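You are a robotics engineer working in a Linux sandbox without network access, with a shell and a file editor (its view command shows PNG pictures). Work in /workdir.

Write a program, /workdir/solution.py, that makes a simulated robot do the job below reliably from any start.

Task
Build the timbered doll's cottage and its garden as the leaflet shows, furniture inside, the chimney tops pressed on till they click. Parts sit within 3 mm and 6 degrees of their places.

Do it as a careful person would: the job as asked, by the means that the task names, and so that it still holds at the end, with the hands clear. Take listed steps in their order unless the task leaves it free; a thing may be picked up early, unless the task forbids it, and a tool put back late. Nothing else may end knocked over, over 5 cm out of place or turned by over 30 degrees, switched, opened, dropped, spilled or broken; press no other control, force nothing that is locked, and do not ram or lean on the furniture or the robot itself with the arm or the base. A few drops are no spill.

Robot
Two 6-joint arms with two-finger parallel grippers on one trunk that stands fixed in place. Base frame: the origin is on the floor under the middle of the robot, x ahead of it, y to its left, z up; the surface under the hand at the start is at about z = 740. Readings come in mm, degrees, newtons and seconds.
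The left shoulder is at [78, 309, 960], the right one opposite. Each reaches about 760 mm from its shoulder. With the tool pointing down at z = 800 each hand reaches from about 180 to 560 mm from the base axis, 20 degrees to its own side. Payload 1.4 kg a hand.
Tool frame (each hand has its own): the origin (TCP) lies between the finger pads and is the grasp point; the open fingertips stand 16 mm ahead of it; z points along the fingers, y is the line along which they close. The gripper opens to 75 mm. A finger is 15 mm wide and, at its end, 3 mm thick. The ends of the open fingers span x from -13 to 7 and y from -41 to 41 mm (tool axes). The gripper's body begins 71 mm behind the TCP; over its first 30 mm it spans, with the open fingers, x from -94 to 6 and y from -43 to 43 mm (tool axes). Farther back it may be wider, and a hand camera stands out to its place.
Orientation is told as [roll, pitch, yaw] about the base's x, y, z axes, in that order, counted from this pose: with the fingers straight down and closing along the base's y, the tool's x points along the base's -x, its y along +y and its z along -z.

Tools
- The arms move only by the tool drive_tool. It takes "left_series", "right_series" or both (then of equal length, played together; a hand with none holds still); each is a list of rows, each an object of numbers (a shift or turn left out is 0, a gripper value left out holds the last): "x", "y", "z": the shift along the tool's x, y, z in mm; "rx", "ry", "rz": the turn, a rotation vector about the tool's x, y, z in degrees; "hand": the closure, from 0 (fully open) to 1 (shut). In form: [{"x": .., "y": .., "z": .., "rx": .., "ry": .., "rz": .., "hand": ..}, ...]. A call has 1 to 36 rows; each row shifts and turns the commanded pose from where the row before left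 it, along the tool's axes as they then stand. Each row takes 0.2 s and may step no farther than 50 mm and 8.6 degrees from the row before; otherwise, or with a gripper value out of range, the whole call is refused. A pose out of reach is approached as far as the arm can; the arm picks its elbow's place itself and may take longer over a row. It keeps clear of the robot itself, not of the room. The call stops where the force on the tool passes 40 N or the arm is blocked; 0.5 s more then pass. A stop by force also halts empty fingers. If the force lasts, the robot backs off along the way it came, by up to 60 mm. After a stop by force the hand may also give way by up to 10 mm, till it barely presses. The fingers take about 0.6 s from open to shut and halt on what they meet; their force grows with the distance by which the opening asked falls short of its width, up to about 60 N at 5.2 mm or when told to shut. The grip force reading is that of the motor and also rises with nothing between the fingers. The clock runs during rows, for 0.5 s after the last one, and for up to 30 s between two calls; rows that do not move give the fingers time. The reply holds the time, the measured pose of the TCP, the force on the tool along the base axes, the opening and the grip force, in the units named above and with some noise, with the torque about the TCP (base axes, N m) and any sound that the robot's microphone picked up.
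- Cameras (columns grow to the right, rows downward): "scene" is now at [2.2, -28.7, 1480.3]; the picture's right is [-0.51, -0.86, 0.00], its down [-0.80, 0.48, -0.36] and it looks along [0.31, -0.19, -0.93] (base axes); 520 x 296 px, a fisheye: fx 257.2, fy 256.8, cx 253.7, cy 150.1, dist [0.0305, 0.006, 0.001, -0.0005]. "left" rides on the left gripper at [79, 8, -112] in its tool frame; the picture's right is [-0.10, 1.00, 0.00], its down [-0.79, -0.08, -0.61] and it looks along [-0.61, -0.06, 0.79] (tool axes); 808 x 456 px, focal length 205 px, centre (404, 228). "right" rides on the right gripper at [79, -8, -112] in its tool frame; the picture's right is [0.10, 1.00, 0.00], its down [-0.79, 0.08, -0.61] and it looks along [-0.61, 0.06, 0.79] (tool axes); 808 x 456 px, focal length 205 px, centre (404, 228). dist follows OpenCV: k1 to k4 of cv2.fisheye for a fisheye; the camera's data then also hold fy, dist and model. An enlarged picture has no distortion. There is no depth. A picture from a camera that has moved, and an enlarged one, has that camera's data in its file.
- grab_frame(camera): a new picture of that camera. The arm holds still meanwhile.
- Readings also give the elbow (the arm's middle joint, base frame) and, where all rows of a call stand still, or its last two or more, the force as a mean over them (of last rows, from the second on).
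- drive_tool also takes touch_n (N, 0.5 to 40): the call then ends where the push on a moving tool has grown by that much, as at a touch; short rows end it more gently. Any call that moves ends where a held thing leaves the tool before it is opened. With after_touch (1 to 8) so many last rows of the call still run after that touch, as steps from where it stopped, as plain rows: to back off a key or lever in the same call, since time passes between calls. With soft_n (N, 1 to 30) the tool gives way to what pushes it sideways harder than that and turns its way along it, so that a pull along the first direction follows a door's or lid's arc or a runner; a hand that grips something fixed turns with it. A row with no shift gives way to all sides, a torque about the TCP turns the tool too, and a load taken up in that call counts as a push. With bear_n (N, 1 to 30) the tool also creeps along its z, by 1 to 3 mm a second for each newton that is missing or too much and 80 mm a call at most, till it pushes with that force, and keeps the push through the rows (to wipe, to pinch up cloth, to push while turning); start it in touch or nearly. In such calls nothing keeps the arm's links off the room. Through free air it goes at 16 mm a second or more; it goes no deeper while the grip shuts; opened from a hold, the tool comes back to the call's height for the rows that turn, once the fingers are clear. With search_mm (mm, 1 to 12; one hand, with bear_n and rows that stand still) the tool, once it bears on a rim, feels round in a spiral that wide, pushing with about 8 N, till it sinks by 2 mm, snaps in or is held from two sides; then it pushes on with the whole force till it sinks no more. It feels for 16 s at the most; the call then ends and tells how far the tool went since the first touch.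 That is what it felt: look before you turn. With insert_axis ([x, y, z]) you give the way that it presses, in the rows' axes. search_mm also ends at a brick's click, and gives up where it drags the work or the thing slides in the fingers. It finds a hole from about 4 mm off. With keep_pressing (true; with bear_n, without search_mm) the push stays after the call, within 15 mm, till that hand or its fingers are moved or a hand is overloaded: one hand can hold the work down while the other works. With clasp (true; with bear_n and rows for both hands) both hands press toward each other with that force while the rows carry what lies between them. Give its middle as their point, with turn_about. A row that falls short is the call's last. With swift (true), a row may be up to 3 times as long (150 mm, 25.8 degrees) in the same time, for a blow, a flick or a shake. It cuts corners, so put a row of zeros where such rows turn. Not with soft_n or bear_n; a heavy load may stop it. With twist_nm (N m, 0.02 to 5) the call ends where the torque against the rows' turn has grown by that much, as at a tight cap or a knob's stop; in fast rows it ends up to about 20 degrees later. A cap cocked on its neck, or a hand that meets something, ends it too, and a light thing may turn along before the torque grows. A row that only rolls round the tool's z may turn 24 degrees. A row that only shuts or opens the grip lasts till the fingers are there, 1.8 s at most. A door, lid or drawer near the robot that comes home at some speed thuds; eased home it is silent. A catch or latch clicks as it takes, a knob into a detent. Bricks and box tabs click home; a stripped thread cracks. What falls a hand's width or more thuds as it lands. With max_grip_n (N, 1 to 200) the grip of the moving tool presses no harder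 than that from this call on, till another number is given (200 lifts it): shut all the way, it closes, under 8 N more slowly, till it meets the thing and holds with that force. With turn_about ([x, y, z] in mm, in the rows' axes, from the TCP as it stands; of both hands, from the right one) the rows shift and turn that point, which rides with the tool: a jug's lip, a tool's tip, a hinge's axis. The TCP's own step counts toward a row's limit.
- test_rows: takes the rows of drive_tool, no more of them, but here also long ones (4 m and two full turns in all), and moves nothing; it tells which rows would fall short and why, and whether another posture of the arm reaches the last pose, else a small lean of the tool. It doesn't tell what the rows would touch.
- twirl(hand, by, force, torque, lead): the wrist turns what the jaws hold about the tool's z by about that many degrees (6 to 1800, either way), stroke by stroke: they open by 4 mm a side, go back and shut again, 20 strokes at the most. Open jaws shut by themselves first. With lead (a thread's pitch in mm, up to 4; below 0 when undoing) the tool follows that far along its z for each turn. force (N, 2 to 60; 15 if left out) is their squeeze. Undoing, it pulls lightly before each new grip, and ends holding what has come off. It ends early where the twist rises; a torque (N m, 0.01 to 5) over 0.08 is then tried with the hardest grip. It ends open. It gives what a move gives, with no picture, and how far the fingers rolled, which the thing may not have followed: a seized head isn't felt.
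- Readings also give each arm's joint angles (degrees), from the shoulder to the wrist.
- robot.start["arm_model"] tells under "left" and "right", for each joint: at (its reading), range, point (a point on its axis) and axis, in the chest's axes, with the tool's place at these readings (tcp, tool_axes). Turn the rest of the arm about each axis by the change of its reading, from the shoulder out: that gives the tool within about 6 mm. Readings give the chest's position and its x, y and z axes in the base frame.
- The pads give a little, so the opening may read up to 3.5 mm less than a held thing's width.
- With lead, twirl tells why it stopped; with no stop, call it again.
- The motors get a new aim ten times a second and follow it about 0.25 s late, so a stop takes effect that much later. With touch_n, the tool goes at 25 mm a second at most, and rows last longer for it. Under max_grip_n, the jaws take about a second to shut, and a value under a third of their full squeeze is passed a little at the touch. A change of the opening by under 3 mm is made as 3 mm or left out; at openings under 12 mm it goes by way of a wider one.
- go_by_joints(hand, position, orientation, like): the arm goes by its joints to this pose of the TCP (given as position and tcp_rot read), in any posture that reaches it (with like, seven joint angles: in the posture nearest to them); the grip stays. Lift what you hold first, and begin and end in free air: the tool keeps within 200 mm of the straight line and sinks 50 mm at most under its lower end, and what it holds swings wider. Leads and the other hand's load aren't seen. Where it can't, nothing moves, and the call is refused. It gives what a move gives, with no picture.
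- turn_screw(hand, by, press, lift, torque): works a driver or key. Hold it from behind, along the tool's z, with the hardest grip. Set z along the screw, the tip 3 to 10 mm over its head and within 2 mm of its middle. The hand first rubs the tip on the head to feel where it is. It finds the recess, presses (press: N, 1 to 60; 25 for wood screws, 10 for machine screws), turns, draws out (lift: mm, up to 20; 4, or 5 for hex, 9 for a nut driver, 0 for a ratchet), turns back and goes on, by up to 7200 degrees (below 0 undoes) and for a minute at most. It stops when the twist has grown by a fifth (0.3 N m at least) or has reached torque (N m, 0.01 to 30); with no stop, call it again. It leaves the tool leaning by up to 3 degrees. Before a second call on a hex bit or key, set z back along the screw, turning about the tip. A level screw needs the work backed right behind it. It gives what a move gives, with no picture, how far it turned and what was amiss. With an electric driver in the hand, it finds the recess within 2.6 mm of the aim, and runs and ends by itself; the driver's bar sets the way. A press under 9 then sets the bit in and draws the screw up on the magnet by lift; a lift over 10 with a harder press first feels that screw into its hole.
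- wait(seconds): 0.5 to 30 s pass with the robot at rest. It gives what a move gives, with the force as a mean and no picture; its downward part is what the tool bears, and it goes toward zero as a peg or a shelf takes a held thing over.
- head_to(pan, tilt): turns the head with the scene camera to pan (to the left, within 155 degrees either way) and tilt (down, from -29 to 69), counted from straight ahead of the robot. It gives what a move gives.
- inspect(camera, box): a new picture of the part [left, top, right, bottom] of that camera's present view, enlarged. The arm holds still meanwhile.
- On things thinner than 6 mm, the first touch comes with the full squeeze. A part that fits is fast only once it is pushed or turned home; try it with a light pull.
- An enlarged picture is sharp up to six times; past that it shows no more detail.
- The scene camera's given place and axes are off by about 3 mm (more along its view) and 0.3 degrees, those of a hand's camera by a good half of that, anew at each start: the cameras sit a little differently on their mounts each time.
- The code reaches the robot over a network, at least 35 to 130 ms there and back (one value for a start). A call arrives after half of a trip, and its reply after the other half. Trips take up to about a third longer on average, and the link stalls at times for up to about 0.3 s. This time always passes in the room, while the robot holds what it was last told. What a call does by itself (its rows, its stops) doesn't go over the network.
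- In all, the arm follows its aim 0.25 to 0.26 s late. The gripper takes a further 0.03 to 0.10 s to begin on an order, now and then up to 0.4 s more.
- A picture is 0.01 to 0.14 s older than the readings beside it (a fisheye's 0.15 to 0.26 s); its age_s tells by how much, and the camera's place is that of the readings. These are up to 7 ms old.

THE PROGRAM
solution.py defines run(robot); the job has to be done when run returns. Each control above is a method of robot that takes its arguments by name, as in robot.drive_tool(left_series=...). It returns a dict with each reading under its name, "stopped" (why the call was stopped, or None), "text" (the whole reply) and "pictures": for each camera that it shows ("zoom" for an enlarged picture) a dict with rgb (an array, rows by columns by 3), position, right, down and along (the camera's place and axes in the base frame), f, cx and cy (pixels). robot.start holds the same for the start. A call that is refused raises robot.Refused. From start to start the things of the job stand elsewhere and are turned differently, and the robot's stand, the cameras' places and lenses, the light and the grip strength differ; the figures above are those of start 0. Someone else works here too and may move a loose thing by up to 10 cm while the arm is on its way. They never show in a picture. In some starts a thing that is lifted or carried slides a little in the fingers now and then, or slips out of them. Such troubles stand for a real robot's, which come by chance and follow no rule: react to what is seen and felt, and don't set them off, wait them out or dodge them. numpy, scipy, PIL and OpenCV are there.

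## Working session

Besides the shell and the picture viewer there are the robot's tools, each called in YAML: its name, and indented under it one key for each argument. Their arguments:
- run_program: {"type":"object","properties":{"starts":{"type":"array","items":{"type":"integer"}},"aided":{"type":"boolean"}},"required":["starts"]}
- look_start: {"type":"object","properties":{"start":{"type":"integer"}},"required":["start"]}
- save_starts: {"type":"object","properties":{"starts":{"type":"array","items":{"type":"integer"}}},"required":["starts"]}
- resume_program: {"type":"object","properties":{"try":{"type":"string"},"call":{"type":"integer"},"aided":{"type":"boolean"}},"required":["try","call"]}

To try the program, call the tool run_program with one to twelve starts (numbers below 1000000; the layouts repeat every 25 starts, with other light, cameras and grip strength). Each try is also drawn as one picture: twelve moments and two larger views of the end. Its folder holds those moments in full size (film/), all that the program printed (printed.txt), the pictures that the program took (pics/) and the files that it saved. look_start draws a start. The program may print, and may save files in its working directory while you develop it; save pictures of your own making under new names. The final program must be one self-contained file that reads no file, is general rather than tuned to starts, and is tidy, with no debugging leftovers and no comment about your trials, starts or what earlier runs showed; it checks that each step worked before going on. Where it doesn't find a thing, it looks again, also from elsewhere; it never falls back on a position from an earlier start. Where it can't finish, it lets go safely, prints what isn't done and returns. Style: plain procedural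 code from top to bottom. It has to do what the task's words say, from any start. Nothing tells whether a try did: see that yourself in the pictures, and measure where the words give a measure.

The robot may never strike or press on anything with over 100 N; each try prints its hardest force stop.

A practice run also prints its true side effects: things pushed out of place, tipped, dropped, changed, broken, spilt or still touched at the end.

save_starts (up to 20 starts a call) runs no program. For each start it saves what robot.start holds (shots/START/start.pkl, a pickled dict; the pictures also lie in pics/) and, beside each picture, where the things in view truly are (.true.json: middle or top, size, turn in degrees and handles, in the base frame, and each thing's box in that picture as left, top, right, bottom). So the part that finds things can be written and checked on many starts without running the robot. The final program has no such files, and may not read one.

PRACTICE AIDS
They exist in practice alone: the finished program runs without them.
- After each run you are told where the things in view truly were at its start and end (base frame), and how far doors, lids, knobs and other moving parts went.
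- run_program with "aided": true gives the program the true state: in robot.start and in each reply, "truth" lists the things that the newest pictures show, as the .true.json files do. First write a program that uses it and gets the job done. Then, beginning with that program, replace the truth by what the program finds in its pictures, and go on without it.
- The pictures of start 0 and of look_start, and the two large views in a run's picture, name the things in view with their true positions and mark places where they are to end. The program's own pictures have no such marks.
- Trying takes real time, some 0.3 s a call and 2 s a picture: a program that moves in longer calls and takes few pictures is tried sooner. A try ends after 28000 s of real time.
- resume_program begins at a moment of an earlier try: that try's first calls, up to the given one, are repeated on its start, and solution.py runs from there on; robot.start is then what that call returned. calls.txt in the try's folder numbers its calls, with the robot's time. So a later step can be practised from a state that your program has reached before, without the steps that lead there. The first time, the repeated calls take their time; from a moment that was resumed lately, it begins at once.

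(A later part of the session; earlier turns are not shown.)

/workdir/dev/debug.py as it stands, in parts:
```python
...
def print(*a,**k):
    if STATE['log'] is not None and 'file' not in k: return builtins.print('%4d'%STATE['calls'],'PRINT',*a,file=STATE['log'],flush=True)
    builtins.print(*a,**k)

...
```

View /workdir/v/a.png

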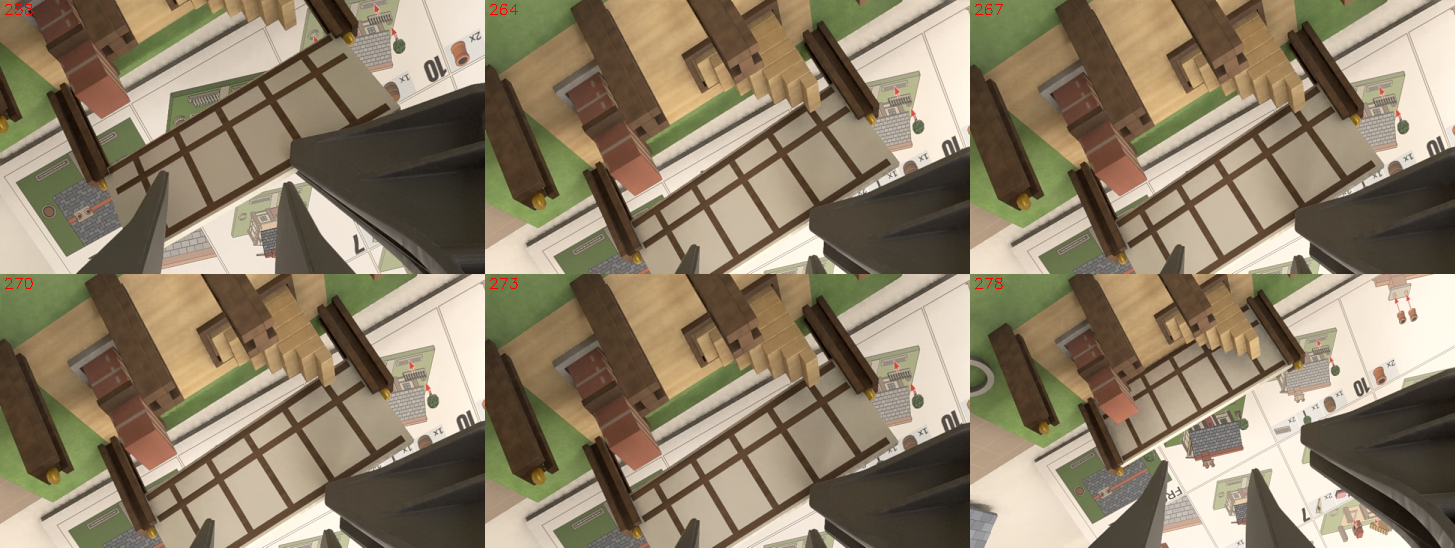

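```bash
cd /workdir && cat > dev/t.py <<'E'
import glob,re,os
for f in sorted(glob.glob('/workdir/runs/05[5-9]_start*/log.txt')+glob.glob('/workdir/runs/06*_start*/log.txt')):
    moves={}
    for l in open(f.replace('log.txt','moves.txt')):
        m=re.match(r'(\d+) [\d.]+ \w+ \d+ \[([^\]]*)\].*lag \[([^\]]*)\]',l)
        if m: moves[int(m.group(1))]=([float(x) for x in m.group(2).split()],[float(x) for x in m.group(3).split()])
    cur=None
    def flush():
        if cur and cur['sw']: print(f.split('/')[-2],cur['head'],'z',cur.get('z'),'w',cur.get('w'),' '.join(cur['sw']),cur['end'])
    for l in open(f):
        m=re.match(r'\s*(\d+) (.*) take (\w+) w\S+ tilt (\d+) lean (-?\d+) skew (-?\d+)',l)
        if m:
            flush(); cur={'head':'%s %s t%s l%s s%s'%(m.group(2)[:5],m.group(3)[0],m.group(4),m.group(5),m.group(6)),'sw':[],'end':'-','lean':m.group(5)}
            if m.group(5)=='0' and not os.environ.get('ALL'): cur=None
        if not cur: continue
        m=re.match(r'\s*(\d+) +grip (\S+)',l)
        if m and 'z' not in cur: cur['z']=round(moves[int(m.group(1))][0][2]); cur['w']=m.group(2)
        m=re.match(r'\s*(\d+) +swayed \S+ \[([^\]]*)\]',l)
        if m: cur['sw'].append('%.0f(%.0f)'%(float(m.group(2).split()[2]),moves[int(m.group(1))][1][2]))
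        if 'tightened' in l: cur['end']='OK'
        if 'left the tool' in l and cur['end']=='-': cur['end']='SLIP'
    flush()
E
python3 dev/t.py; echo; ALL=1 python3 dev/t.py | grep " l0 " | grep -E "^06" | cut -c1-150
```

```text
055_start0 long  l t43 l18 s0 z 56 w 8.9 2(23) 3(25) 4(24) 4(25) 4(25) 5(24) 5(25) 6(24) 6(25) 8(24) -
055_start0 long  l t34 l-15 s0 z 65 w 4.9 2(28) 2(30) 3(29) 3(29) 7(27) 10(26) 15(24) OK
056_start7 long  l t33 l-18 s0 z 66 w 5.5 9(17) 16(19) OK
057_start50 long  l t43 l18 s0 z 54 w 6.0 3(24) 3(26) 4(26) 5(26) 7(25) 7(26) 8(26) 9(25) 11(25) 15(23) OK
057_start52 long  l t25 l-15 s0 z 67 w 5.1 6(22) SLIP
057_start52 long  l t33 l18 s0 z 41 w 6.5 3(22) 6(23) 7(24) 8(25) 10(24) 10(25) 10(25) 20(15) OK
057_start57 long  l t25 l-15 s0 z 65 w 4.5 2(25) 3(26) 3(27) 4(26) 6(26) 12(20) 30(9) OK
060_start62 long  l t42 l15 s0 z 56 w 7.0 1(21) 2(22) 2(22) 3(22) 4(22) 5(22) 5(22) 6(22) 8(22) 11(20) -
060_start62 long  l t42 l15 s0 z 48 w 7.5 2(21) 2(22) 3(22) 4(21) 5(22) 5(22) 6(22) 7(21) 7(22) 9(21) -
060_start62 long  l t25 l-18 s0 z 43 w 6.5 2(21) 3(21) 4(22) 5(21) 6(21) 7(21) 7(21) 8(21) 11(20) 24(8) OK
060_start75 long  l t43 l18 s0 z 58 w 6.1 2(24) 2(25) 4(24) 4(25) 4(25) 5(24) 7(24) 7(25) 9(24) 11(23) -
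060_start75 long  l t35 l-18 s0 z 66 w 4.9 2(25) 6(23) 13(19) 27(12) OK
060_start77 long  l t25 l-15 s0 z 49 w 4.4 3(24) 4(26) 5(25) 6(25) 7(26) 8(26) 9(26) 10(26) 19(17) OK
060_start82 long  l t33 l-15 s0 z 66 w 4.7 3(24) 4(25) 14(16) 31(9) OK
060_start87 long  l t42 l15 s0 z 57 w 5.0 2(23) 3(24) 4(23) 5(25) 6(24) 7(24) 8(24) SLIP
060_start87 long  l t33 l18 s0 z 49 w 6.1 2(20) 2(22) 3(21) 4(21) 5(21) 5(21) 6(21) 7(21) 8(21) 11(19) -
060_start87 long  l t27 l-18 s0 z 64 w 5.4 2(24) 3(25) 4(25) 4(25) 5(25) 5(25) 6(24) 11(21) 25(11) OK
061_start100 long  l t27 l-18 s0 z 67 w 4.8 8(19) 24(10) OK
061_start102 long  l t25 l-15 s0 z 64 w 4.8 2(25) 3(26) 4(27) 4(27) 6(26) 6(26) 13(20) 33(7) OK
061_start107 long  l t33 l15 s0 z 42 w 6.0 4(22) 4(26) 5(25) 6(24) 8(24) 12(22) 14(23) -
061_start107 long  l t33 l-18 s0 z 65 w 6.0 7(19) 13(20) SLIP
061_start112 long  l t27 l-18 s0 z 66 w 4.6 1(24) 2(25) 2(26) 4(24) 5(25) 5(25) 12(19) 27(11) OK

060_start62 stair l t45 l0 s3 z 13 w 41.2 13(12) 28(11) OK
060_start62 side  l t30 l0 s6 z 49 w 4.0 1(17) 1(17) 2(17) 2(17) 3(17) 3(17) 4(17) 4(17) 4(18) 5(17) -
060_start62 door l t30 l0 s-9 z 43 w 4.8 1(17) 2(18) 2(18) 3(17) 3(19) 4(18) 4(18) 5(18) 5(18) 6(18) -
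060_start62 door l t40 l0 s-6 z 60 w 4.5 1(20) 2(20) 3(20) 3(20) 4(20) 4(20) 5(20) 6(20) 6(20) 7(21) -
060_start62 door l t30 l0 s-6 z 51 w 4.0 1(15) 1(16) 2(15) 3(15) 3(15) 4(15) 4(16) 5(16) 6(15) 6(16) -
060_start62 door l t50 l0 s-3 z 42 w 3.5 1(20) 2(21) 4(20) 4(21) 5(21) 7(21) 8(20) 9(21) 10(21) 12(20) -
060_start66 long  l t30 l0 s6 z 63 w 4.1 2(18) 5(17) 7(17) 10(18) 12(18) 24(7) OK
060_start70 cot r t10 l0 s3 z 21 w 19.1 5(3) 10(2) 15(3) OK
060_start77 side  r t50 l0 s-3 z 56 w 3.7 6(24) 7(29) 8(28) 10(27) 11(28) 29(11) OK
060_start77 door l t50 l0 s3 z 33 w 3.4 2(21) 2(23) 6(19) 8(21) 19(12) OK
060_start77 cot l t50 l0 s3 z 25 w 1.4 16(12) OK
060_start77 pot r t24 l0 s9 z 20 w 14.6 15(8) OK
060_start82 side  r t50 l0 s-3 z 55 w 3.5 6(26) 10(28) 22(19) OK
060_start82 door l t50 l0 s3 z 33 w 3.5 2(19) 4(19) 6(19) 9(18) 10(20) 11(20) 17(15) OK
060_start84 side  r t50 l0 s-3 z 56 w 3.6 3(26) 5(26) 6(27) 7(28) 8(28) 11(25) 27(12) OK
060_start87 side  l t30 l0 s3 z 34 w 3.2 2(16) 8(12) 16(10) OK
060_start87 door l t30 l0 s-6 z 43 w 4.0 1(19) 2(20) 2(19) 3(19) 4(19) 6(19) 6(21) 6(20) 6(20) 8(20) -
060_start87 door l t30 l0 s-6 z 44 w 3.8 2(19) 2(20) 3(20) 4(20) 4(21) 5(20) 5(21) 5(20) 6(20) 7(20) -
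060_start87 door l t40 l0 s-6 z 56 w 4.1 1(21) 2(22) 3(22) 3(22) 4(22) 5(22) 4(23) 5(22) 5(22) 6(22) -
060_start87 door l t30 l0 s-6 z 48 w 4.0 2(21) 3(22) 4(22) 6(22) 6(23) 7(22) 8(23) 9(22) 9(23) 10(22) -
060_start87 door l t50 l0 s-3 z 47 w 3.6 1(25) 4(23) 5(25) 7(25) 7(25) 9(25) 10(25) 12(24) 29(9) OK
061_start100 side  r t50 l0 s-6 z 56 w 4.0 2(26) 3(27) 4(26) 5(27) 5(28) 7(26) 8(28) 10(28) 10(30) 11(31) 12(32) 40(8) OK
061_start100 side  l t50 l0 s3 z 55 w 3.5 1(20) 2(20) 3(19) 6(18) 10(18) 10(21) 21(10) OK
061_start100 door l t50 l0 s9 z 46 w 5.0 1(20) 1(21) 2(20) 2(20) 3(20) 3(20) 3(21) 4(21) 5(22) 5(23) 6(24) 6(25) 7(26) 7(26) 8(25) 9(26) 9(26) 10(25) 
061_start102 side  r t50 l0 s-3 z 56 w 3.6 4(24) 6(27) 8(26) 9(27) 10(27) 11(27) 33(7) OK
061_start102 door l t40 l0 s3 z 38 w 3.6 1(17) 2(18) 4(17) 6(18) 7(18) 8(18) 9(17) 11(18) 26(6) OK
061_start102 cot l t50 l0 s3 z 21 w 1.4 16(14) OK
061_start102 pot r t23 l0 s9 z 18 w 14.4 12(9) 24(8) OK
061_start105 pot l t12 l0 s12 z 10 w 14.6 5(5) 8(7) 10(8) 12(8) 13(9) 16(7) -
061_start107 side  r t50 l0 s-3 z 57 w 3.4 4(29) 7(29) 19(21) OK
061_start107 door l t50 l0 s3 z 33 w 3.6 4(19) 10(18) 22(11) OK
061_start112 side  l t30 l0 s3 z 32 w 3.6 2(14) 3(14) 6(13) 8(13) 10(13) 14(11) 22(7) OK
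061_start112 door l t30 l0 s-6 z 41 w 4.0 2(18) 2(19) 3(19) 4(19) 4(20) 5(19) 5(20) 6(21) 7(21) 8(22) 9(23) 9(24) 10(25) 10(25) 11(25) 11(25) 13(24) 1
061_start116 long  l t30 l0 s6 z 65 w 4.3 5(16) 6(20) 11(17) 20(11) OK
```

```bash
cd /workdir && grep -E "PRINT.*(slipped|left the tool)" runs/05[0-9]_start*/log.txt runs/06*_start*/log.txt | cut -c1-150; echo; grep -E "heard: (thud|[a-z]+)" -o -h runs/06*_start*/log.txt | sort | uniq -c; grep -E "searched in hand" runs/06*_start*/log.txt | sed 's/np.float64//g' | cut -c1-130 | head -40
```

```text
runs/050_start0/log.txt: 299 PRINT advance: the left arm was stopped: stopped in row 7 (left hand): the held thing left the tool; the commanded pose i
runs/050_start10/log.txt: 759 PRINT advance: the right arm was stopped: stopped in row 24 (right hand): the held thing left the tool; the commanded po
runs/050_start7/log.txt: 279 PRINT advance: the left arm was stopped: stopped in row 7 (left hand): the held thing left the tool; the commanded pose i
runs/052_start25/log.txt: 264 PRINT advance: the left arm was stopped: stopped in row 7 (left hand): the held thing left the tool; the commanded pose 
runs/052_start27/log.txt: 270 PRINT advance: the left arm was stopped: stopped in row 7 (left hand): the held thing left the tool; the commanded pose 
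runs/052_start29/log.txt: 449 PRINT advance: the left arm was stopped: stopped in row 7 (left hand): the held thing left the tool; the commanded pose 
runs/056_start7/log.txt: 280 PRINT advance: the left arm was stopped: stopped in row 12 (left hand): the held thing left the tool; the commanded pose 
runs/057_start52/log.txt: 231 PRINT advance: the left arm was stopped: stopped in row 11 (left hand): the held thing left the tool; the commanded pose
runs/060_start87/log.txt: 488 PRINT advance: the left arm was stopped: stopped in row 9 (left hand): the held thing left the tool; the commanded pose 
runs/061_start103/log.txt: 695 PRINT advance: the right arm was stopped: stopped in row 6 (right hand): the held thing left the tool; the commanded po
runs/061_start103/log.txt: 716 PRINT advance: the right arm was stopped: stopped in row 7 (right hand): the held thing left the tool; the commanded po
runs/061_start107/log.txt: 257 PRINT advance: the left arm was stopped: stopped in row 11 (left hand): the held thing left the tool; the commanded pos

     44 heard: snap
runs/060_start51/log.txt: 737    searched in hand 0.45 -> 0.44 ((0.011044752861402728), (0.04745288400610412))
runs/060_start51/log.txt: 861    searched in hand 0.56 -> 0.56 ((0.011538664956244393), (0.011674827530864074))
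runs/060_start51/log.txt: 959    searched in hand 0.59 -> 0.30 ((14.183820522708812), (83.00410272171199))
runs/060_start56/log.txt: 298    searched in hand 0.36 -> 0.88 ((5.281090710527555), (0.4163558233894124))
runs/060_start56/log.txt: 580    searched in hand 0.53 -> 0.52 ((0.02588775561041076), (0.08920578990837014))
runs/060_start56/log.txt: 589    searched in hand 0.37 -> 0.15 ((7.642369941442662), (83.09400222754589))
runs/060_start56/log.txt: 632    searched in hand 0.47 -> 0.50 ((0.19183644582674134), (0.8993447175383074))
runs/060_start62/log.txt: 864    searched in hand 0.56 -> 0.14 ((4.447631394858557), (20.06814838687338))
runs/060_start62/log.txt: 873    searched in hand 0.42 -> 0.27 ((1.7433637796411607), (8.795483537272649))
runs/060_start62/log.txt:1422    searched in hand 0.27 -> 0.25 ((28.050007467693852), (23.18786801108567))
runs/060_start62/log.txt:1427    searched in hand 0.49 -> 0.18 ((36.335519248697004), (49.45447051854704))
runs/060_start64/log.txt: 185    searched in hand 0.49 -> 0.19 ((11.99207612265385), (18.30979649846603))
runs/060_start64/log.txt: 204    searched in hand 0.43 -> 0.45 ((0.015151864943999662), (0.05477682912920903))
runs/060_start64/log.txt: 222    searched in hand 0.40 -> 0.41 ((0.01693915167383467), (0.06346935616177017))
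runs/060_start64/log.txt: 890    searched in hand 0.75 -> 0.05 ((32.17445693633278), (67.89068300679467))
runs/060_start64/log.txt:1125    searched in hand 0.43 -> 0.07 ((20.974180367304463), (41.5005333883681))
runs/060_start66/log.txt: 163    searched in hand 0.57 -> 0.59 ((0.08114467773832885), (0.36278671927323997))
runs/060_start66/log.txt: 542    searched in hand 0.54 -> 0.10 ((20.332430306530753), (57.88162728123006))
runs/060_start66/log.txt: 576    searched in hand 0.49 -> 0.51 ((0.1733440673665393), (0.4779734282703345))
runs/060_start66/log.txt: 586    searched in hand 0.39 -> 0.18 ((4.421845420564008), (21.296998185984837))
runs/060_start66/log.txt: 978    searched in hand 0.55 -> 0.08 ((12.650391468769604), (5.564746799090593))
runs/060_start66/log.txt:1085    searched in hand 0.46 -> 0.05 ((17.576841036881053), (52.76007759819409))
runs/060_start66/log.txt:1194    searched in hand 0.43 -> 0.44 ((1.5804143613215966), (1.6587018147223207))
runs/060_start66/log.txt:1206    searched in hand 0.56 -> 0.35 ((2.2924705376903987), (2.3350539297018567))
runs/060_start66/log.txt:1252    searched in hand 0.42 -> 0.46 ((1.6204263772166423), (1.7208204833672114))
runs/060_start66/log.txt:1297    searched in hand 0.42 -> 0.47 ((1.2771430046653516), (1.3247762246093584))
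runs/060_start66/log.txt:1480    searched in hand 0.43 -> 0.56 ((1.1607139048874355), (3.6618314620756705))
runs/060_start66/log.txt:1612    searched in hand 0.55 -> 0.58 ((1.159470024122742), (4.489428209638858))
runs/060_start68/log.txt: 112    searched in hand 0.54 -> 0.21 ((30.468918857448465), (7.4402621227011165))
runs/060_start68/log.txt: 523    searched in hand 0.44 -> 0.39 ((0.18695580303861017), (1.8695032378987524))
runs/060_start68/log.txt: 548    searched in hand 0.33 -> 0.36 ((1.1941025682462205), (1.4679376212157025))
runs/060_start68/log.txt: 589    searched in hand 0.37 -> 0.36 ((0.31838113914593624), (2.1173566384153144))
runs/060_start68/log.txt: 602    searched in hand 0.46 -> 0.48 ((0.7600347615898064), (5.579050160734073))
runs/060_start68/log.txt: 610    searched in hand 0.35 -> 0.40 ((0.20841264786250868), (0.2998520021699196))
runs/060_start68/log.txt: 714    searched in hand 0.54 -> 0.02 ((97.85908400225271), (55.49751256627027))
runs/060_start70/log.txt: 150    searched in hand 0.48 -> 0.44 ((6.9840486976825025), (0.8454668992935399))
runs/060_start70/log.txt: 819    searched in hand 0.68 -> 0.12 ((17.901456460645683), (1.2883908574794114))
runs/060_start75/log.txt:  99    searched in hand 0.51 -> 0.15 ((21.170115548101467), (4.237377665142578))
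runs/060_start77/log.txt: 124    searched in hand 0.43 -> 0.45 ((0.15466526907120448), (0.10830708669806488))
runs/060_start77/log.txt: 577    searched in hand 0.51 -> 0.56 ((0.11189222650498885), (1.0153643794220937))
```

```bash
cd /workdir && awk '$1>=812 && $1<=1150' runs/061_start112/log.txt | grep -v -E "hover|held 0|close_on" | cut -c1-150 | head -90
```

```text
 816    placed 0.79 off 0.52 angle 0.12 [0.61 1.08 0.71]
 817 SAVED gable clock 1701 real 2061 cpu 322
 820    follow base 0.92 [-0.52 -0.05] -0.09 
 820    follow board 0.94 [-0.31 -0.28] 0.02 
 826        36596 q 1.70 shown 1.40 found 0.77 [   2.43 -357.31    0.27] [-0.06 -0.06  1.  ] -107
 826        34352 q 1.57 shown 1.57 found 0.56 [   2.41 -357.29    0.27] [0.06 0.06 1.  ] 73
 826        36564 q 1.69 shown 1.40 found 0.77 [   2.42 -357.32    0.3 ] [-0.06 -0.06  1.  ] -107
 826        35167 q 1.58 shown 1.60 found 0.55 [   2.74 -356.61   -1.15] [0.06 0.04 1.  ] 72
 826        36463 q 1.69 shown 1.40 found 0.71 [   2.41 -357.27    0.43] [-0.06 -0.06  1.  ] -107
 826    examined roof 2 (np.float64(4.3607141405873024), np.float64(0.5665021802904153))
 826 roof take right w8.0 tilt 67 lean 0 skew 0 total 9.0 at [   2. -357.    0.] then goal tilt 70 lean 0 cost 5.1 sunk 6
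 831    last look 0.36 [-0.05 -0.15 -0.77] [ 0.06 -0.31  0.66]
 836    grip 6.9 8.0 53.1
 837 roof goal  tilt 70 lean 0 cost 5.0 sunk 6
 837 SAVED held clock 1753 real 2111 cpu 331
 853    aligned 1.46 -4.08
 861    aligned 1.71 2.83
 869    aligned 1.94 4.12
 877    aligned 0.96 -3.19
 878    lowered to 6 errors 3.74 0.60 [2.8 0.5 4.1]
 880    entered 4.58 2.47
 886    aligned 1.16 -0.74
 894    aligned 2.67 3.58
 901    aligned 0.79 -1.23
 902    lowered to 6 errors 1.47 0.36 [-5.6 -2.8  2.6]
 904    entered 3.25 2.74
 912    aligned 2.19 -0.12
 920    aligned 2.18 2.01
 927    aligned 0.63 -0.03
 928    lowered to 6 errors 1.34 0.70 [ 0.  -0.3  3.4]
 930    entered 1.18 2.34
 937    aligned 1.05 -2.51
 938    lowered to 6 errors 3.26 1.41 [ 1.2 -0.1  3.2]
 940    entered 4.07 2.76
 948    aligned 1.06 -4.51
 949    lowered to 6 errors 2.22 1.15 [-2.7 -0.9  1.8]
 951    entered 2.09 2.25
 952 PRINT advance: the roof does not go in
 952 roof goal  tilt 68 lean 0 cost 5.5 sunk 6
 952 SAVED held clock 1971 real 2428 cpu 376
 963    aligned 0.68 -2.56
 964    lowered to 6 errors 3.89 1.06 [5.1 1.2 3.5]
 966    entered 4.63 2.68
 974    aligned 1.28 -3.13
 982    aligned 1.04 1.29
 990    aligned 2.23 -0.82
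 998    aligned 2.45 3.83
1003    aligned 0.94 3.12
1004    lowered to 6 errors 2.56 2.15 [ 4.6 -0.5  4.4]
1006    entered 2.51 2.82
1013    aligned 1.53 0.48
1020    aligned 0.70 -1.80
1021    lowered to 6 errors 3.15 0.75 [-0.2 -0.4  2.5]
1023    entered 3.10 2.59
1031    aligned 2.07 -1.92
1038    aligned 0.57 1.78
1039    lowered to 6 errors 1.73 1.04 [2.6 0.6 3.1]
1041    entered 2.82 2.40
1046    aligned 1.66 0.75
1054    aligned 2.73 -7.32
1055 PRINT advance: the roof does not go in
1055 roof table (put away)
1068    follow base 0.94 [-0.31  0.19] -0.13 
1068    follow board 0.92 [-0.27 -0.27] 0.01 
1075        22562 q 1.58 shown 1.22 found 0.73 [-142.91 -311.57   82.53] [ 0. -1. -0.] 20
1075        20613 q 1.43 shown 1.20 found 0.56 [-142.8  -311.47   82.11] [-0.  1. -0.] -160
1075        20613 q 1.43 shown 1.20 found 0.56 [-142.8  -311.47   82.11] [-0.  1. -0.] -160
1075        22557 q 1.58 shown 1.22 found 0.73 [-142.91 -311.57   82.55] [ 0. -1. -0.] 20
1075        22548 q 1.58 shown 1.22 found 0.67 [-142.9  -311.52   82.61] [ 0. -1. -0.] 20
1075    examined roof 2 (np.float64(3.944201140690291), np.float64(0.3637455880492915))
1075 roof take right w20.0 tilt 30 lean 0 skew 0 total 6.8 at [-143. -312.   83.] then goal tilt 60 lean 0 cost 3.4 sunk 6
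1080    gone chimney [-147.05 -403.98  -10.34]
1081    last look 0.81 [ 0.91 -1.48 -0.4 ] [-0.11 -0.07  0.15]
1085    grip 19.1 20.0 53.0
1086 roof table  tilt 60 lean 0 cost 1.4 sunk None
1086 SAVED held clock 2246 real 2794 cpu 433
1099    follow base 0.93 [-0.31  0.19] -0.14 moved
1099    follow board 0.93 [-0.26 -0.27] 0.01 
1105        26768 q 1.35 shown 1.31 found 0.78 [ -93.22 -514.88   -9.02] [0. 0. 1.] -179
1105        25272 q 1.27 shown 1.44 found 0.62 [ -93.32 -515.86   -9.64] [-0. -0.  1.] 1
1105        26768 q 1.35 shown 1.31 found 0.78 [ -93.22 -514.88   -9.02] [0. 0. 1.] -179
1105        25275 q 1.27 shown 1.44 found 0.62 [ -93.32 -515.87   -9.63] [-0. -0.  1.] 1
1105        26677 q 1.34 shown 1.31 found 0.78 [ -93.29 -514.8    -8.72] [0. 0. 1.] -179
1105    examined roof 2 (np.float64(1.0678488266111212), np.float64(0.41332610337262))
1105 roof take right w20.0 tilt 60 lean 0 skew 0 total 7.6 at [ -93. -515.   -9.] then goal tilt 60 lean 0 cost 3.2 sunk 6
1110    patch 1249 [ -96.75 -425.83   -9.  ]
1111        644 q 0.86 shown 0.85 found 0.01 [ -83.57 -417.89   -5.61] [-0.26  0.21  0.94] -177
1111        539 q 0.72 shown 0.89 found 0.00 [ -90.81 -405.27   -6.82] [ 0.12 -0.18  0.98] 92
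1111        596 q 0.82 shown 0.96 found 0.01 [ -90.95 -410.79   -7.9 ] [-0.06  0.12  0.99] 0
1112    last look 0.77 [-0.39 -0.29  0.1 ] [-0.15  0.09  0.  ]
```

```bash
cd /workdir && awk '$1>=674 && $1<=815' runs/061_start103/log.txt | grep -v -E "hover|close_on|follow" | cut -c1-150 | head -60; awk '$1>=1160 && $1<=1325' runs/061_start103/log.txt | grep -v -E "hover|close_on|follow|held 0" | cut -c1-150 | head -70
```

```text
 674 SAVED gable clock 1321 real 1680 cpu 261
 683        47066 q 1.96 shown 1.56 found 0.87 [   0.87 -369.08   -0.24] [0. 0. 1.] 143
 683        45196 q 1.88 shown 1.61 found 0.69 [   1.17 -368.92   -0.61] [-0. -0.  1.] -37
 683        47066 q 1.96 shown 1.56 found 0.87 [   0.87 -369.08   -0.24] [0. 0. 1.] 143
 683        45196 q 1.88 shown 1.61 found 0.69 [   1.17 -368.92   -0.61] [-0. -0.  1.] -37
 683        44422 q 1.86 shown 1.60 found 0.66 [  -0.   -369.27    1.04] [ 0.   -0.01  1.  ] -37
 683    examined roof 2 (np.float64(13.326507398448767), np.float64(179.93833718567552))
 683 roof take right w8.0 tilt 0 lean 0 skew 0 total 10.0 at [   1. -369.   -0.] then table tilt 0 lean 0 cost 0.0 sunk None
 688    last look 0.84 [-0.29 -0.15  0.58] [ 0.2  -0.25  0.12]
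 694    grip 7.0 8.0 57.9
 695    REPLY right stopped in row 6 (right hand): the held thing left the tool; the commanded pose is now the measured one ['stopped in row 6 (right 
 695 PRINT advance: the right arm was stopped: stopped in row 6 (right hand): the held thing left the tool; the commanded pose is now the measured one
 700    patch 19200 [  -5.35 -377.35   -3.39]
 701        18474 q 1.66 shown 0.62 found 0.88 [  -5.35 -371.96   -0.28] [-0.  0.  1.] 143
 701        17596 q 1.58 shown 0.67 found 0.66 [  -5.07 -372.1    -0.75] [0. 0. 1.] -37
 701    found roof [  -5.35 -371.96   -0.28] [-0.  0.  1.] 143
 707        46569 q 1.95 shown 1.62 found 0.86 [  -3.76 -369.02   -0.28] [0. 0. 1.] 143
 707        44887 q 1.89 shown 1.59 found 0.70 [  -3.57 -368.99   -0.61] [-0. -0.  1.] -37
 707        46569 q 1.95 shown 1.62 found 0.86 [  -3.76 -369.02   -0.28] [0. 0. 1.] 143
 707        44888 q 1.89 shown 1.59 found 0.70 [  -3.56 -368.99   -0.61] [-0. -0.  1.] -37
 707        46497 q 1.95 shown 1.61 found 0.86 [  -3.92 -369.02   -0.08] [0. 0. 1.] 143
 707    examined roof 2 (np.float64(3.3415656604682047), np.float64(0.2849705645699384))
 707 roof take right w8.0 tilt 0 lean 0 skew 0 total 10.5 at [  -4. -369.   -0.] then table tilt 0 lean 0 cost 0.0 sunk None
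 712    last look 0.76 [-0.11 -0.15  0.42] [-0.01 -0.25  0.12]
 715    grip 7.0 8.0 58.0
 716    REPLY right stopped in row 7 (right hand): the held thing left the tool; the commanded pose is now the measured one ['stopped in row 7 (right 
 716 PRINT advance: the right arm was stopped: stopped in row 7 (right hand): the held thing left the tool; the commanded pose is now the measured one
 721    patch 17388 [ -16.9  -390.4    -4.32]
 722        16895 q 1.68 shown 0.56 found 0.85 [  -9.56 -377.39   -0.5 ] [0. 0. 1.] 144
 722        15953 q 1.60 shown 0.60 found 0.63 [  -9.55 -377.38   -0.5 ] [-0. -0.  1.] -36
 722    found roof [  -9.56 -377.39   -0.5 ] [0. 0. 1.] 144
 728        45055 q 1.79 shown 1.62 found 0.79 [  -8.31 -377.08   -0.4 ] [0. 0. 1.] 144
 728        42756 q 1.70 shown 1.68 found 0.63 [  -8.18 -376.95   -0.4 ] [-0. -0.  1.] -36
 728        45051 q 1.79 shown 1.62 found 0.79 [  -8.3  -377.08   -0.4 ] [0. 0. 1.] 144
 728        42756 q 1.70 shown 1.68 found 0.63 [  -8.18 -376.95   -0.4 ] [-0. -0.  1.] -36
 728        45019 q 1.79 shown 1.62 found 0.80 [  -8.64 -377.37    0.36] [0.   0.01 1.  ] 144
 728    examined roof 2 (np.float64(1.2909010061674786), np.float64(0.2584122754048144))
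 728 roof take right w8.0 tilt 10 lean 0 skew 0 total 11.2 at [  -8. -377.   -0.] then table tilt 10 lean 0 cost 0.2 sunk None
 733    last look 0.77 [-0.09 -0.36  0.62] [ 0.05 -0.24  0.21]
 738    grip 7.3 8.0 58.0
 739 roof table  tilt 10 lean 0 cost 0.0 sunk None
 739 SAVED held clock 1467 real 1874 cpu 296
 743    held 0.88 ['0.78'] [-0.31 -0.59  0.01] [0.09 0.15 0.11] sd [0.06 0.1  0.21]
 757        26583 q 1.33 shown 1.38 found 0.62 [ -36.18 -516.04   -9.03] [0. 0. 1.] -8
 757        28492 q 1.43 shown 1.40 found 0.80 [ -36.19 -516.06   -9.02] [-0.  0.  1.] 172
 757        26583 q 1.33 shown 1.38 found 0.62 [ -36.18 -516.04   -9.03] [0. 0. 1.] -8
 757        28495 q 1.43 shown 1.40 found 0.81 [ -36.19 -516.06   -9.02] [-0.  0.  1.] 172
 757        28299 q 1.43 shown 1.40 found 0.82 [ -36.31 -516.     -8.64] [-0.  0.  1.] 172
 757    examined roof 2 (np.float64(0.3726682594826947), np.float64(0.1388835811496236))
 757 roof take right w8.0 tilt 40 lean 0 skew 0 total 3.5 at [ -36. -516.   -9.] then goal tilt 40 lean 0 cost 1.6 sunk 6
 762    last look 0.71 [-0.75  1.18  0.08] [-0.02  0.12  0.11]
 767    grip 7.3 8.0 58.2
 768 roof goal  tilt 41 lean 0 cost 1.6 sunk 6
 768 SAVED held clock 1519 real 1923 cpu 304
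 776    held 0.64 ['0.86', '0.95'] [-0.28  1.23 -0.86] [-0.36  0.08  0.15] sd [0.15 0.21 0.23]
 784    held 0.66 ['0.85', '0.95'] [-0.31 -0.08 -0.7 ] [0.14 0.17 0.09] sd [0.16 0.22 0.23]
 784    aligned 3.24 -5.92
 791    held 0.63 ['0.89', '0.95'] [-0.07 -0.35 -0.23] [-0.12  0.12 -0.19] sd [0.15 0.21 0.22]
 791    aligned 1.40 -2.87
 799    held 0.62 ['0.87', '0.96'] [0.24 0.84 1.08] [-0.   -0.21  0.11] sd [0.15 0.23 0.23]
1160 SAVED barrel clock 2236 real 2743 cpu 421
1169        1421 q 1.62 shown 0.85 found 0.08 [-293.01 -113.38   19.36] [ 0.94 -0.22 -0.24] 23
1169        -230 q -0.58 shown 0.37 found 0.01 [-266.04  -51.37    3.19] [0.96 0.22 0.18] 13
1169        1430 q 1.67 shown 0.94 found 0.29 [-315.42  -97.2    -6.14] [-0.93  0.26  0.24] 84
1169        0 q 0.00 shown 0.19 found 0.06 [-259.08  -57.02   10.56] [-0.93 -0.26 -0.25] 84
1169        1223 q 1.45 shown 0.79 found 0.14 [-292.69  -56.42   57.66] [ 0.12  0.37 -0.92] 57
1169        -160 q -0.44 shown 0.34 found 0.01 [-266.34  -63.46   -7.45] [ 0.13 -0.37  0.92] 57
1169        1298 q 1.07 shown 1.14 found 0.24 [-222.66  -49.24   17.58] [ 0.88 -0.44 -0.19] 129
1169    examined tree 2 lost
1170    patch 746 [-255.93  -66.36   -4.95]
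1171        722 q 1.71 shown 0.37 found 0.88 [-218.42  -53.63    3.  ] [-0.94  0.3   0.17] -107
1171        -1131 q -1.41 shown 0.79 found 0.00 [-286.1   -67.25   15.16] [-0.94 -0.3  -0.17] -108
1171        646 q 1.42 shown 0.45 found 0.93 [-221.58  -51.79   10.26] [ 0.91 -0.39 -0.12] 122
1171        -732 q -1.00 shown 0.75 found 0.00 [-290.7   -72.14    5.09] [0.92 0.38 0.09] 118
1174    patch 968 [-49.51 -22.79  15.23]
1175    patch 498 [-255.8   -68.58   -5.08]
1176        834 q 1.88 shown 0.39 found 0.89 [-219.3   -53.93    2.75] [-0.96 -0.16  0.24] 157
1176        -1128 q -1.49 shown 0.71 found 0.00 [-288.54  -67.13   19.09] [-0.96  0.16 -0.23] 154
1176    patch 351 [-100.07   53.82   13.5 ]
1177    patch 295 [-99.98 -51.33  13.5 ]
1178        -21 q -0.96 shown 0.03 found 0.22 [-54.94 -23.75  77.82] [0.17 0.23 0.96] -142
1178        -93 q -0.82 shown 0.14 found 0.06 [-54.78  -1.92 145.23] [ 0.17 -0.22 -0.96] -142
1187    patch 280 [ 38.93 265.71  13.  ]
1199    patch 354 [-47.06 -49.78  13.5 ]
1200    patch 241 [-45.6   43.14  13.5 ]
1205    patch 453 [-21.42 -81.84  13.57]
1210    patch 242 [ 5.1  75.73 13.5 ]
1211    patch 78 [125.08 184.82  -9.  ]
1216    patch 1967 [-156.05 -481.     -9.  ]
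1217    patch 159 [-195.43 -481.3    -9.  ]
1222    patch 218 [-284.76  368.08   -9.  ]
1226    patch 1498 [-28.99 -62.59  13.57]
1227    patch 1446 [-263.41  -62.81   -7.31]
1228        1476 q 2.02 shown 0.66 found 0.67 [-222.54  -54.46    2.37] [-0.95  0.16  0.25] -130
1228        -1433 q -1.51 shown 0.83 found 0.03 [-288.25  -77.31   28.27] [-0.96 -0.16 -0.24] -126
1228        1547 q 2.01 shown 0.71 found 0.67 [-221.88  -58.29   17.26] [ 0.87 -0.44 -0.23] 124
1228        -1475 q -1.52 shown 0.86 found 0.03 [-288.29  -69.98    2.72] [0.86 0.45 0.24] 124
1228        1130 q 2.13 shown 0.48 found 0.28 [-304.34 -109.09   -6.19] [-0.95  0.21  0.24] 95
1228        0 q 0.00 shown 0.13 found 0.00 [-263.28  -54.86   10.22] [-0.95 -0.21 -0.22] 100
1228    found tree [-221.88  -58.29   17.26] [ 0.87 -0.44 -0.23] 124
1234        2169 q 1.88 shown 1.04 found 0.90 [-220.94  -53.36    4.61] [-0.99  0.1   0.07] -112
1234        -2582 q -1.53 shown 1.60 found 0.08 [-290.19  -68.52   13.77] [-0.98 -0.11 -0.15] -130
1234        1491 q 1.17 shown 1.19 found 0.49 [-220.97  -53.01   13.74] [ 0.88 -0.44 -0.2 ] 126
1234    examined tree 2 (np.float64(13.610627390599054), np.float64(18.24446297096361))
1234 tree take right w7.0 tilt 7 lean 0 skew 0 total 14.4 at [-221.  -53.    5.] then table tilt 15 lean 0 cost 0.1 sunk None
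1240    last look 0.85 [-0.23 -2.12 -0.97] [-0.16  0.12 -0.06]
1244    grip 5.5 7.0 58.4
1245 tree table  tilt 15 lean 0 cost 0.1 sunk None
1245 SAVED held clock 2426 real 2937 cpu 470
1263        3845 q 1.97 shown 1.73 found 0.69 [-183.83 -231.62    2.84] [-0.91  0.33  0.24] 154
1263        -2252 q -1.16 shown 1.89 found 0.05 [-192.79 -164.31   19.44] [-0.91 -0.34 -0.25] 153
1263        3723 q 1.90 shown 1.75 found 0.50 [-182.22 -230.65    0.34] [ 0.08 -0.96  0.28] 8
1263    examined tree 2 (np.float64(1.2621552680461154), np.float64(7.994255083936201))
1263 tree take left w32.2 tilt 27 lean 0 skew 0 total 4.8 at [-184. -232.    3.] then goal tilt 50 lean 0 cost 0.9 sunk 11.6
1269    last look 0.75 [ 0.1   0.1  -0.05] [-0.01  0.03 -0.02]
1275    grip 29.9 32.2 58.0
1276 tree goal  tilt 50 lean 0 cost 0.9 sunk 11.6
1276 SAVED held clock 2494 real 2988 cpu 479
1292    aligned 2.46 -2.21
1300    aligned 1.24 2.34
1307    aligned 1.48 0.69
1314    aligned 0.62 -2.63
1315    lowered to 8 errors 1.31 -4.63 [-0.3 -0.7  3.7]
1317    entered 0.67 -3.95
1318    lowered to 11.6 errors 0.14 -0.69 [-1.6 -0.1  4.4]
1324    placed 0.78 off 0.57 angle 0.11 [-0.15 -0.49 -0.24]
1325 SAVED tree clock 2577 real 3049 cpu 487
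```

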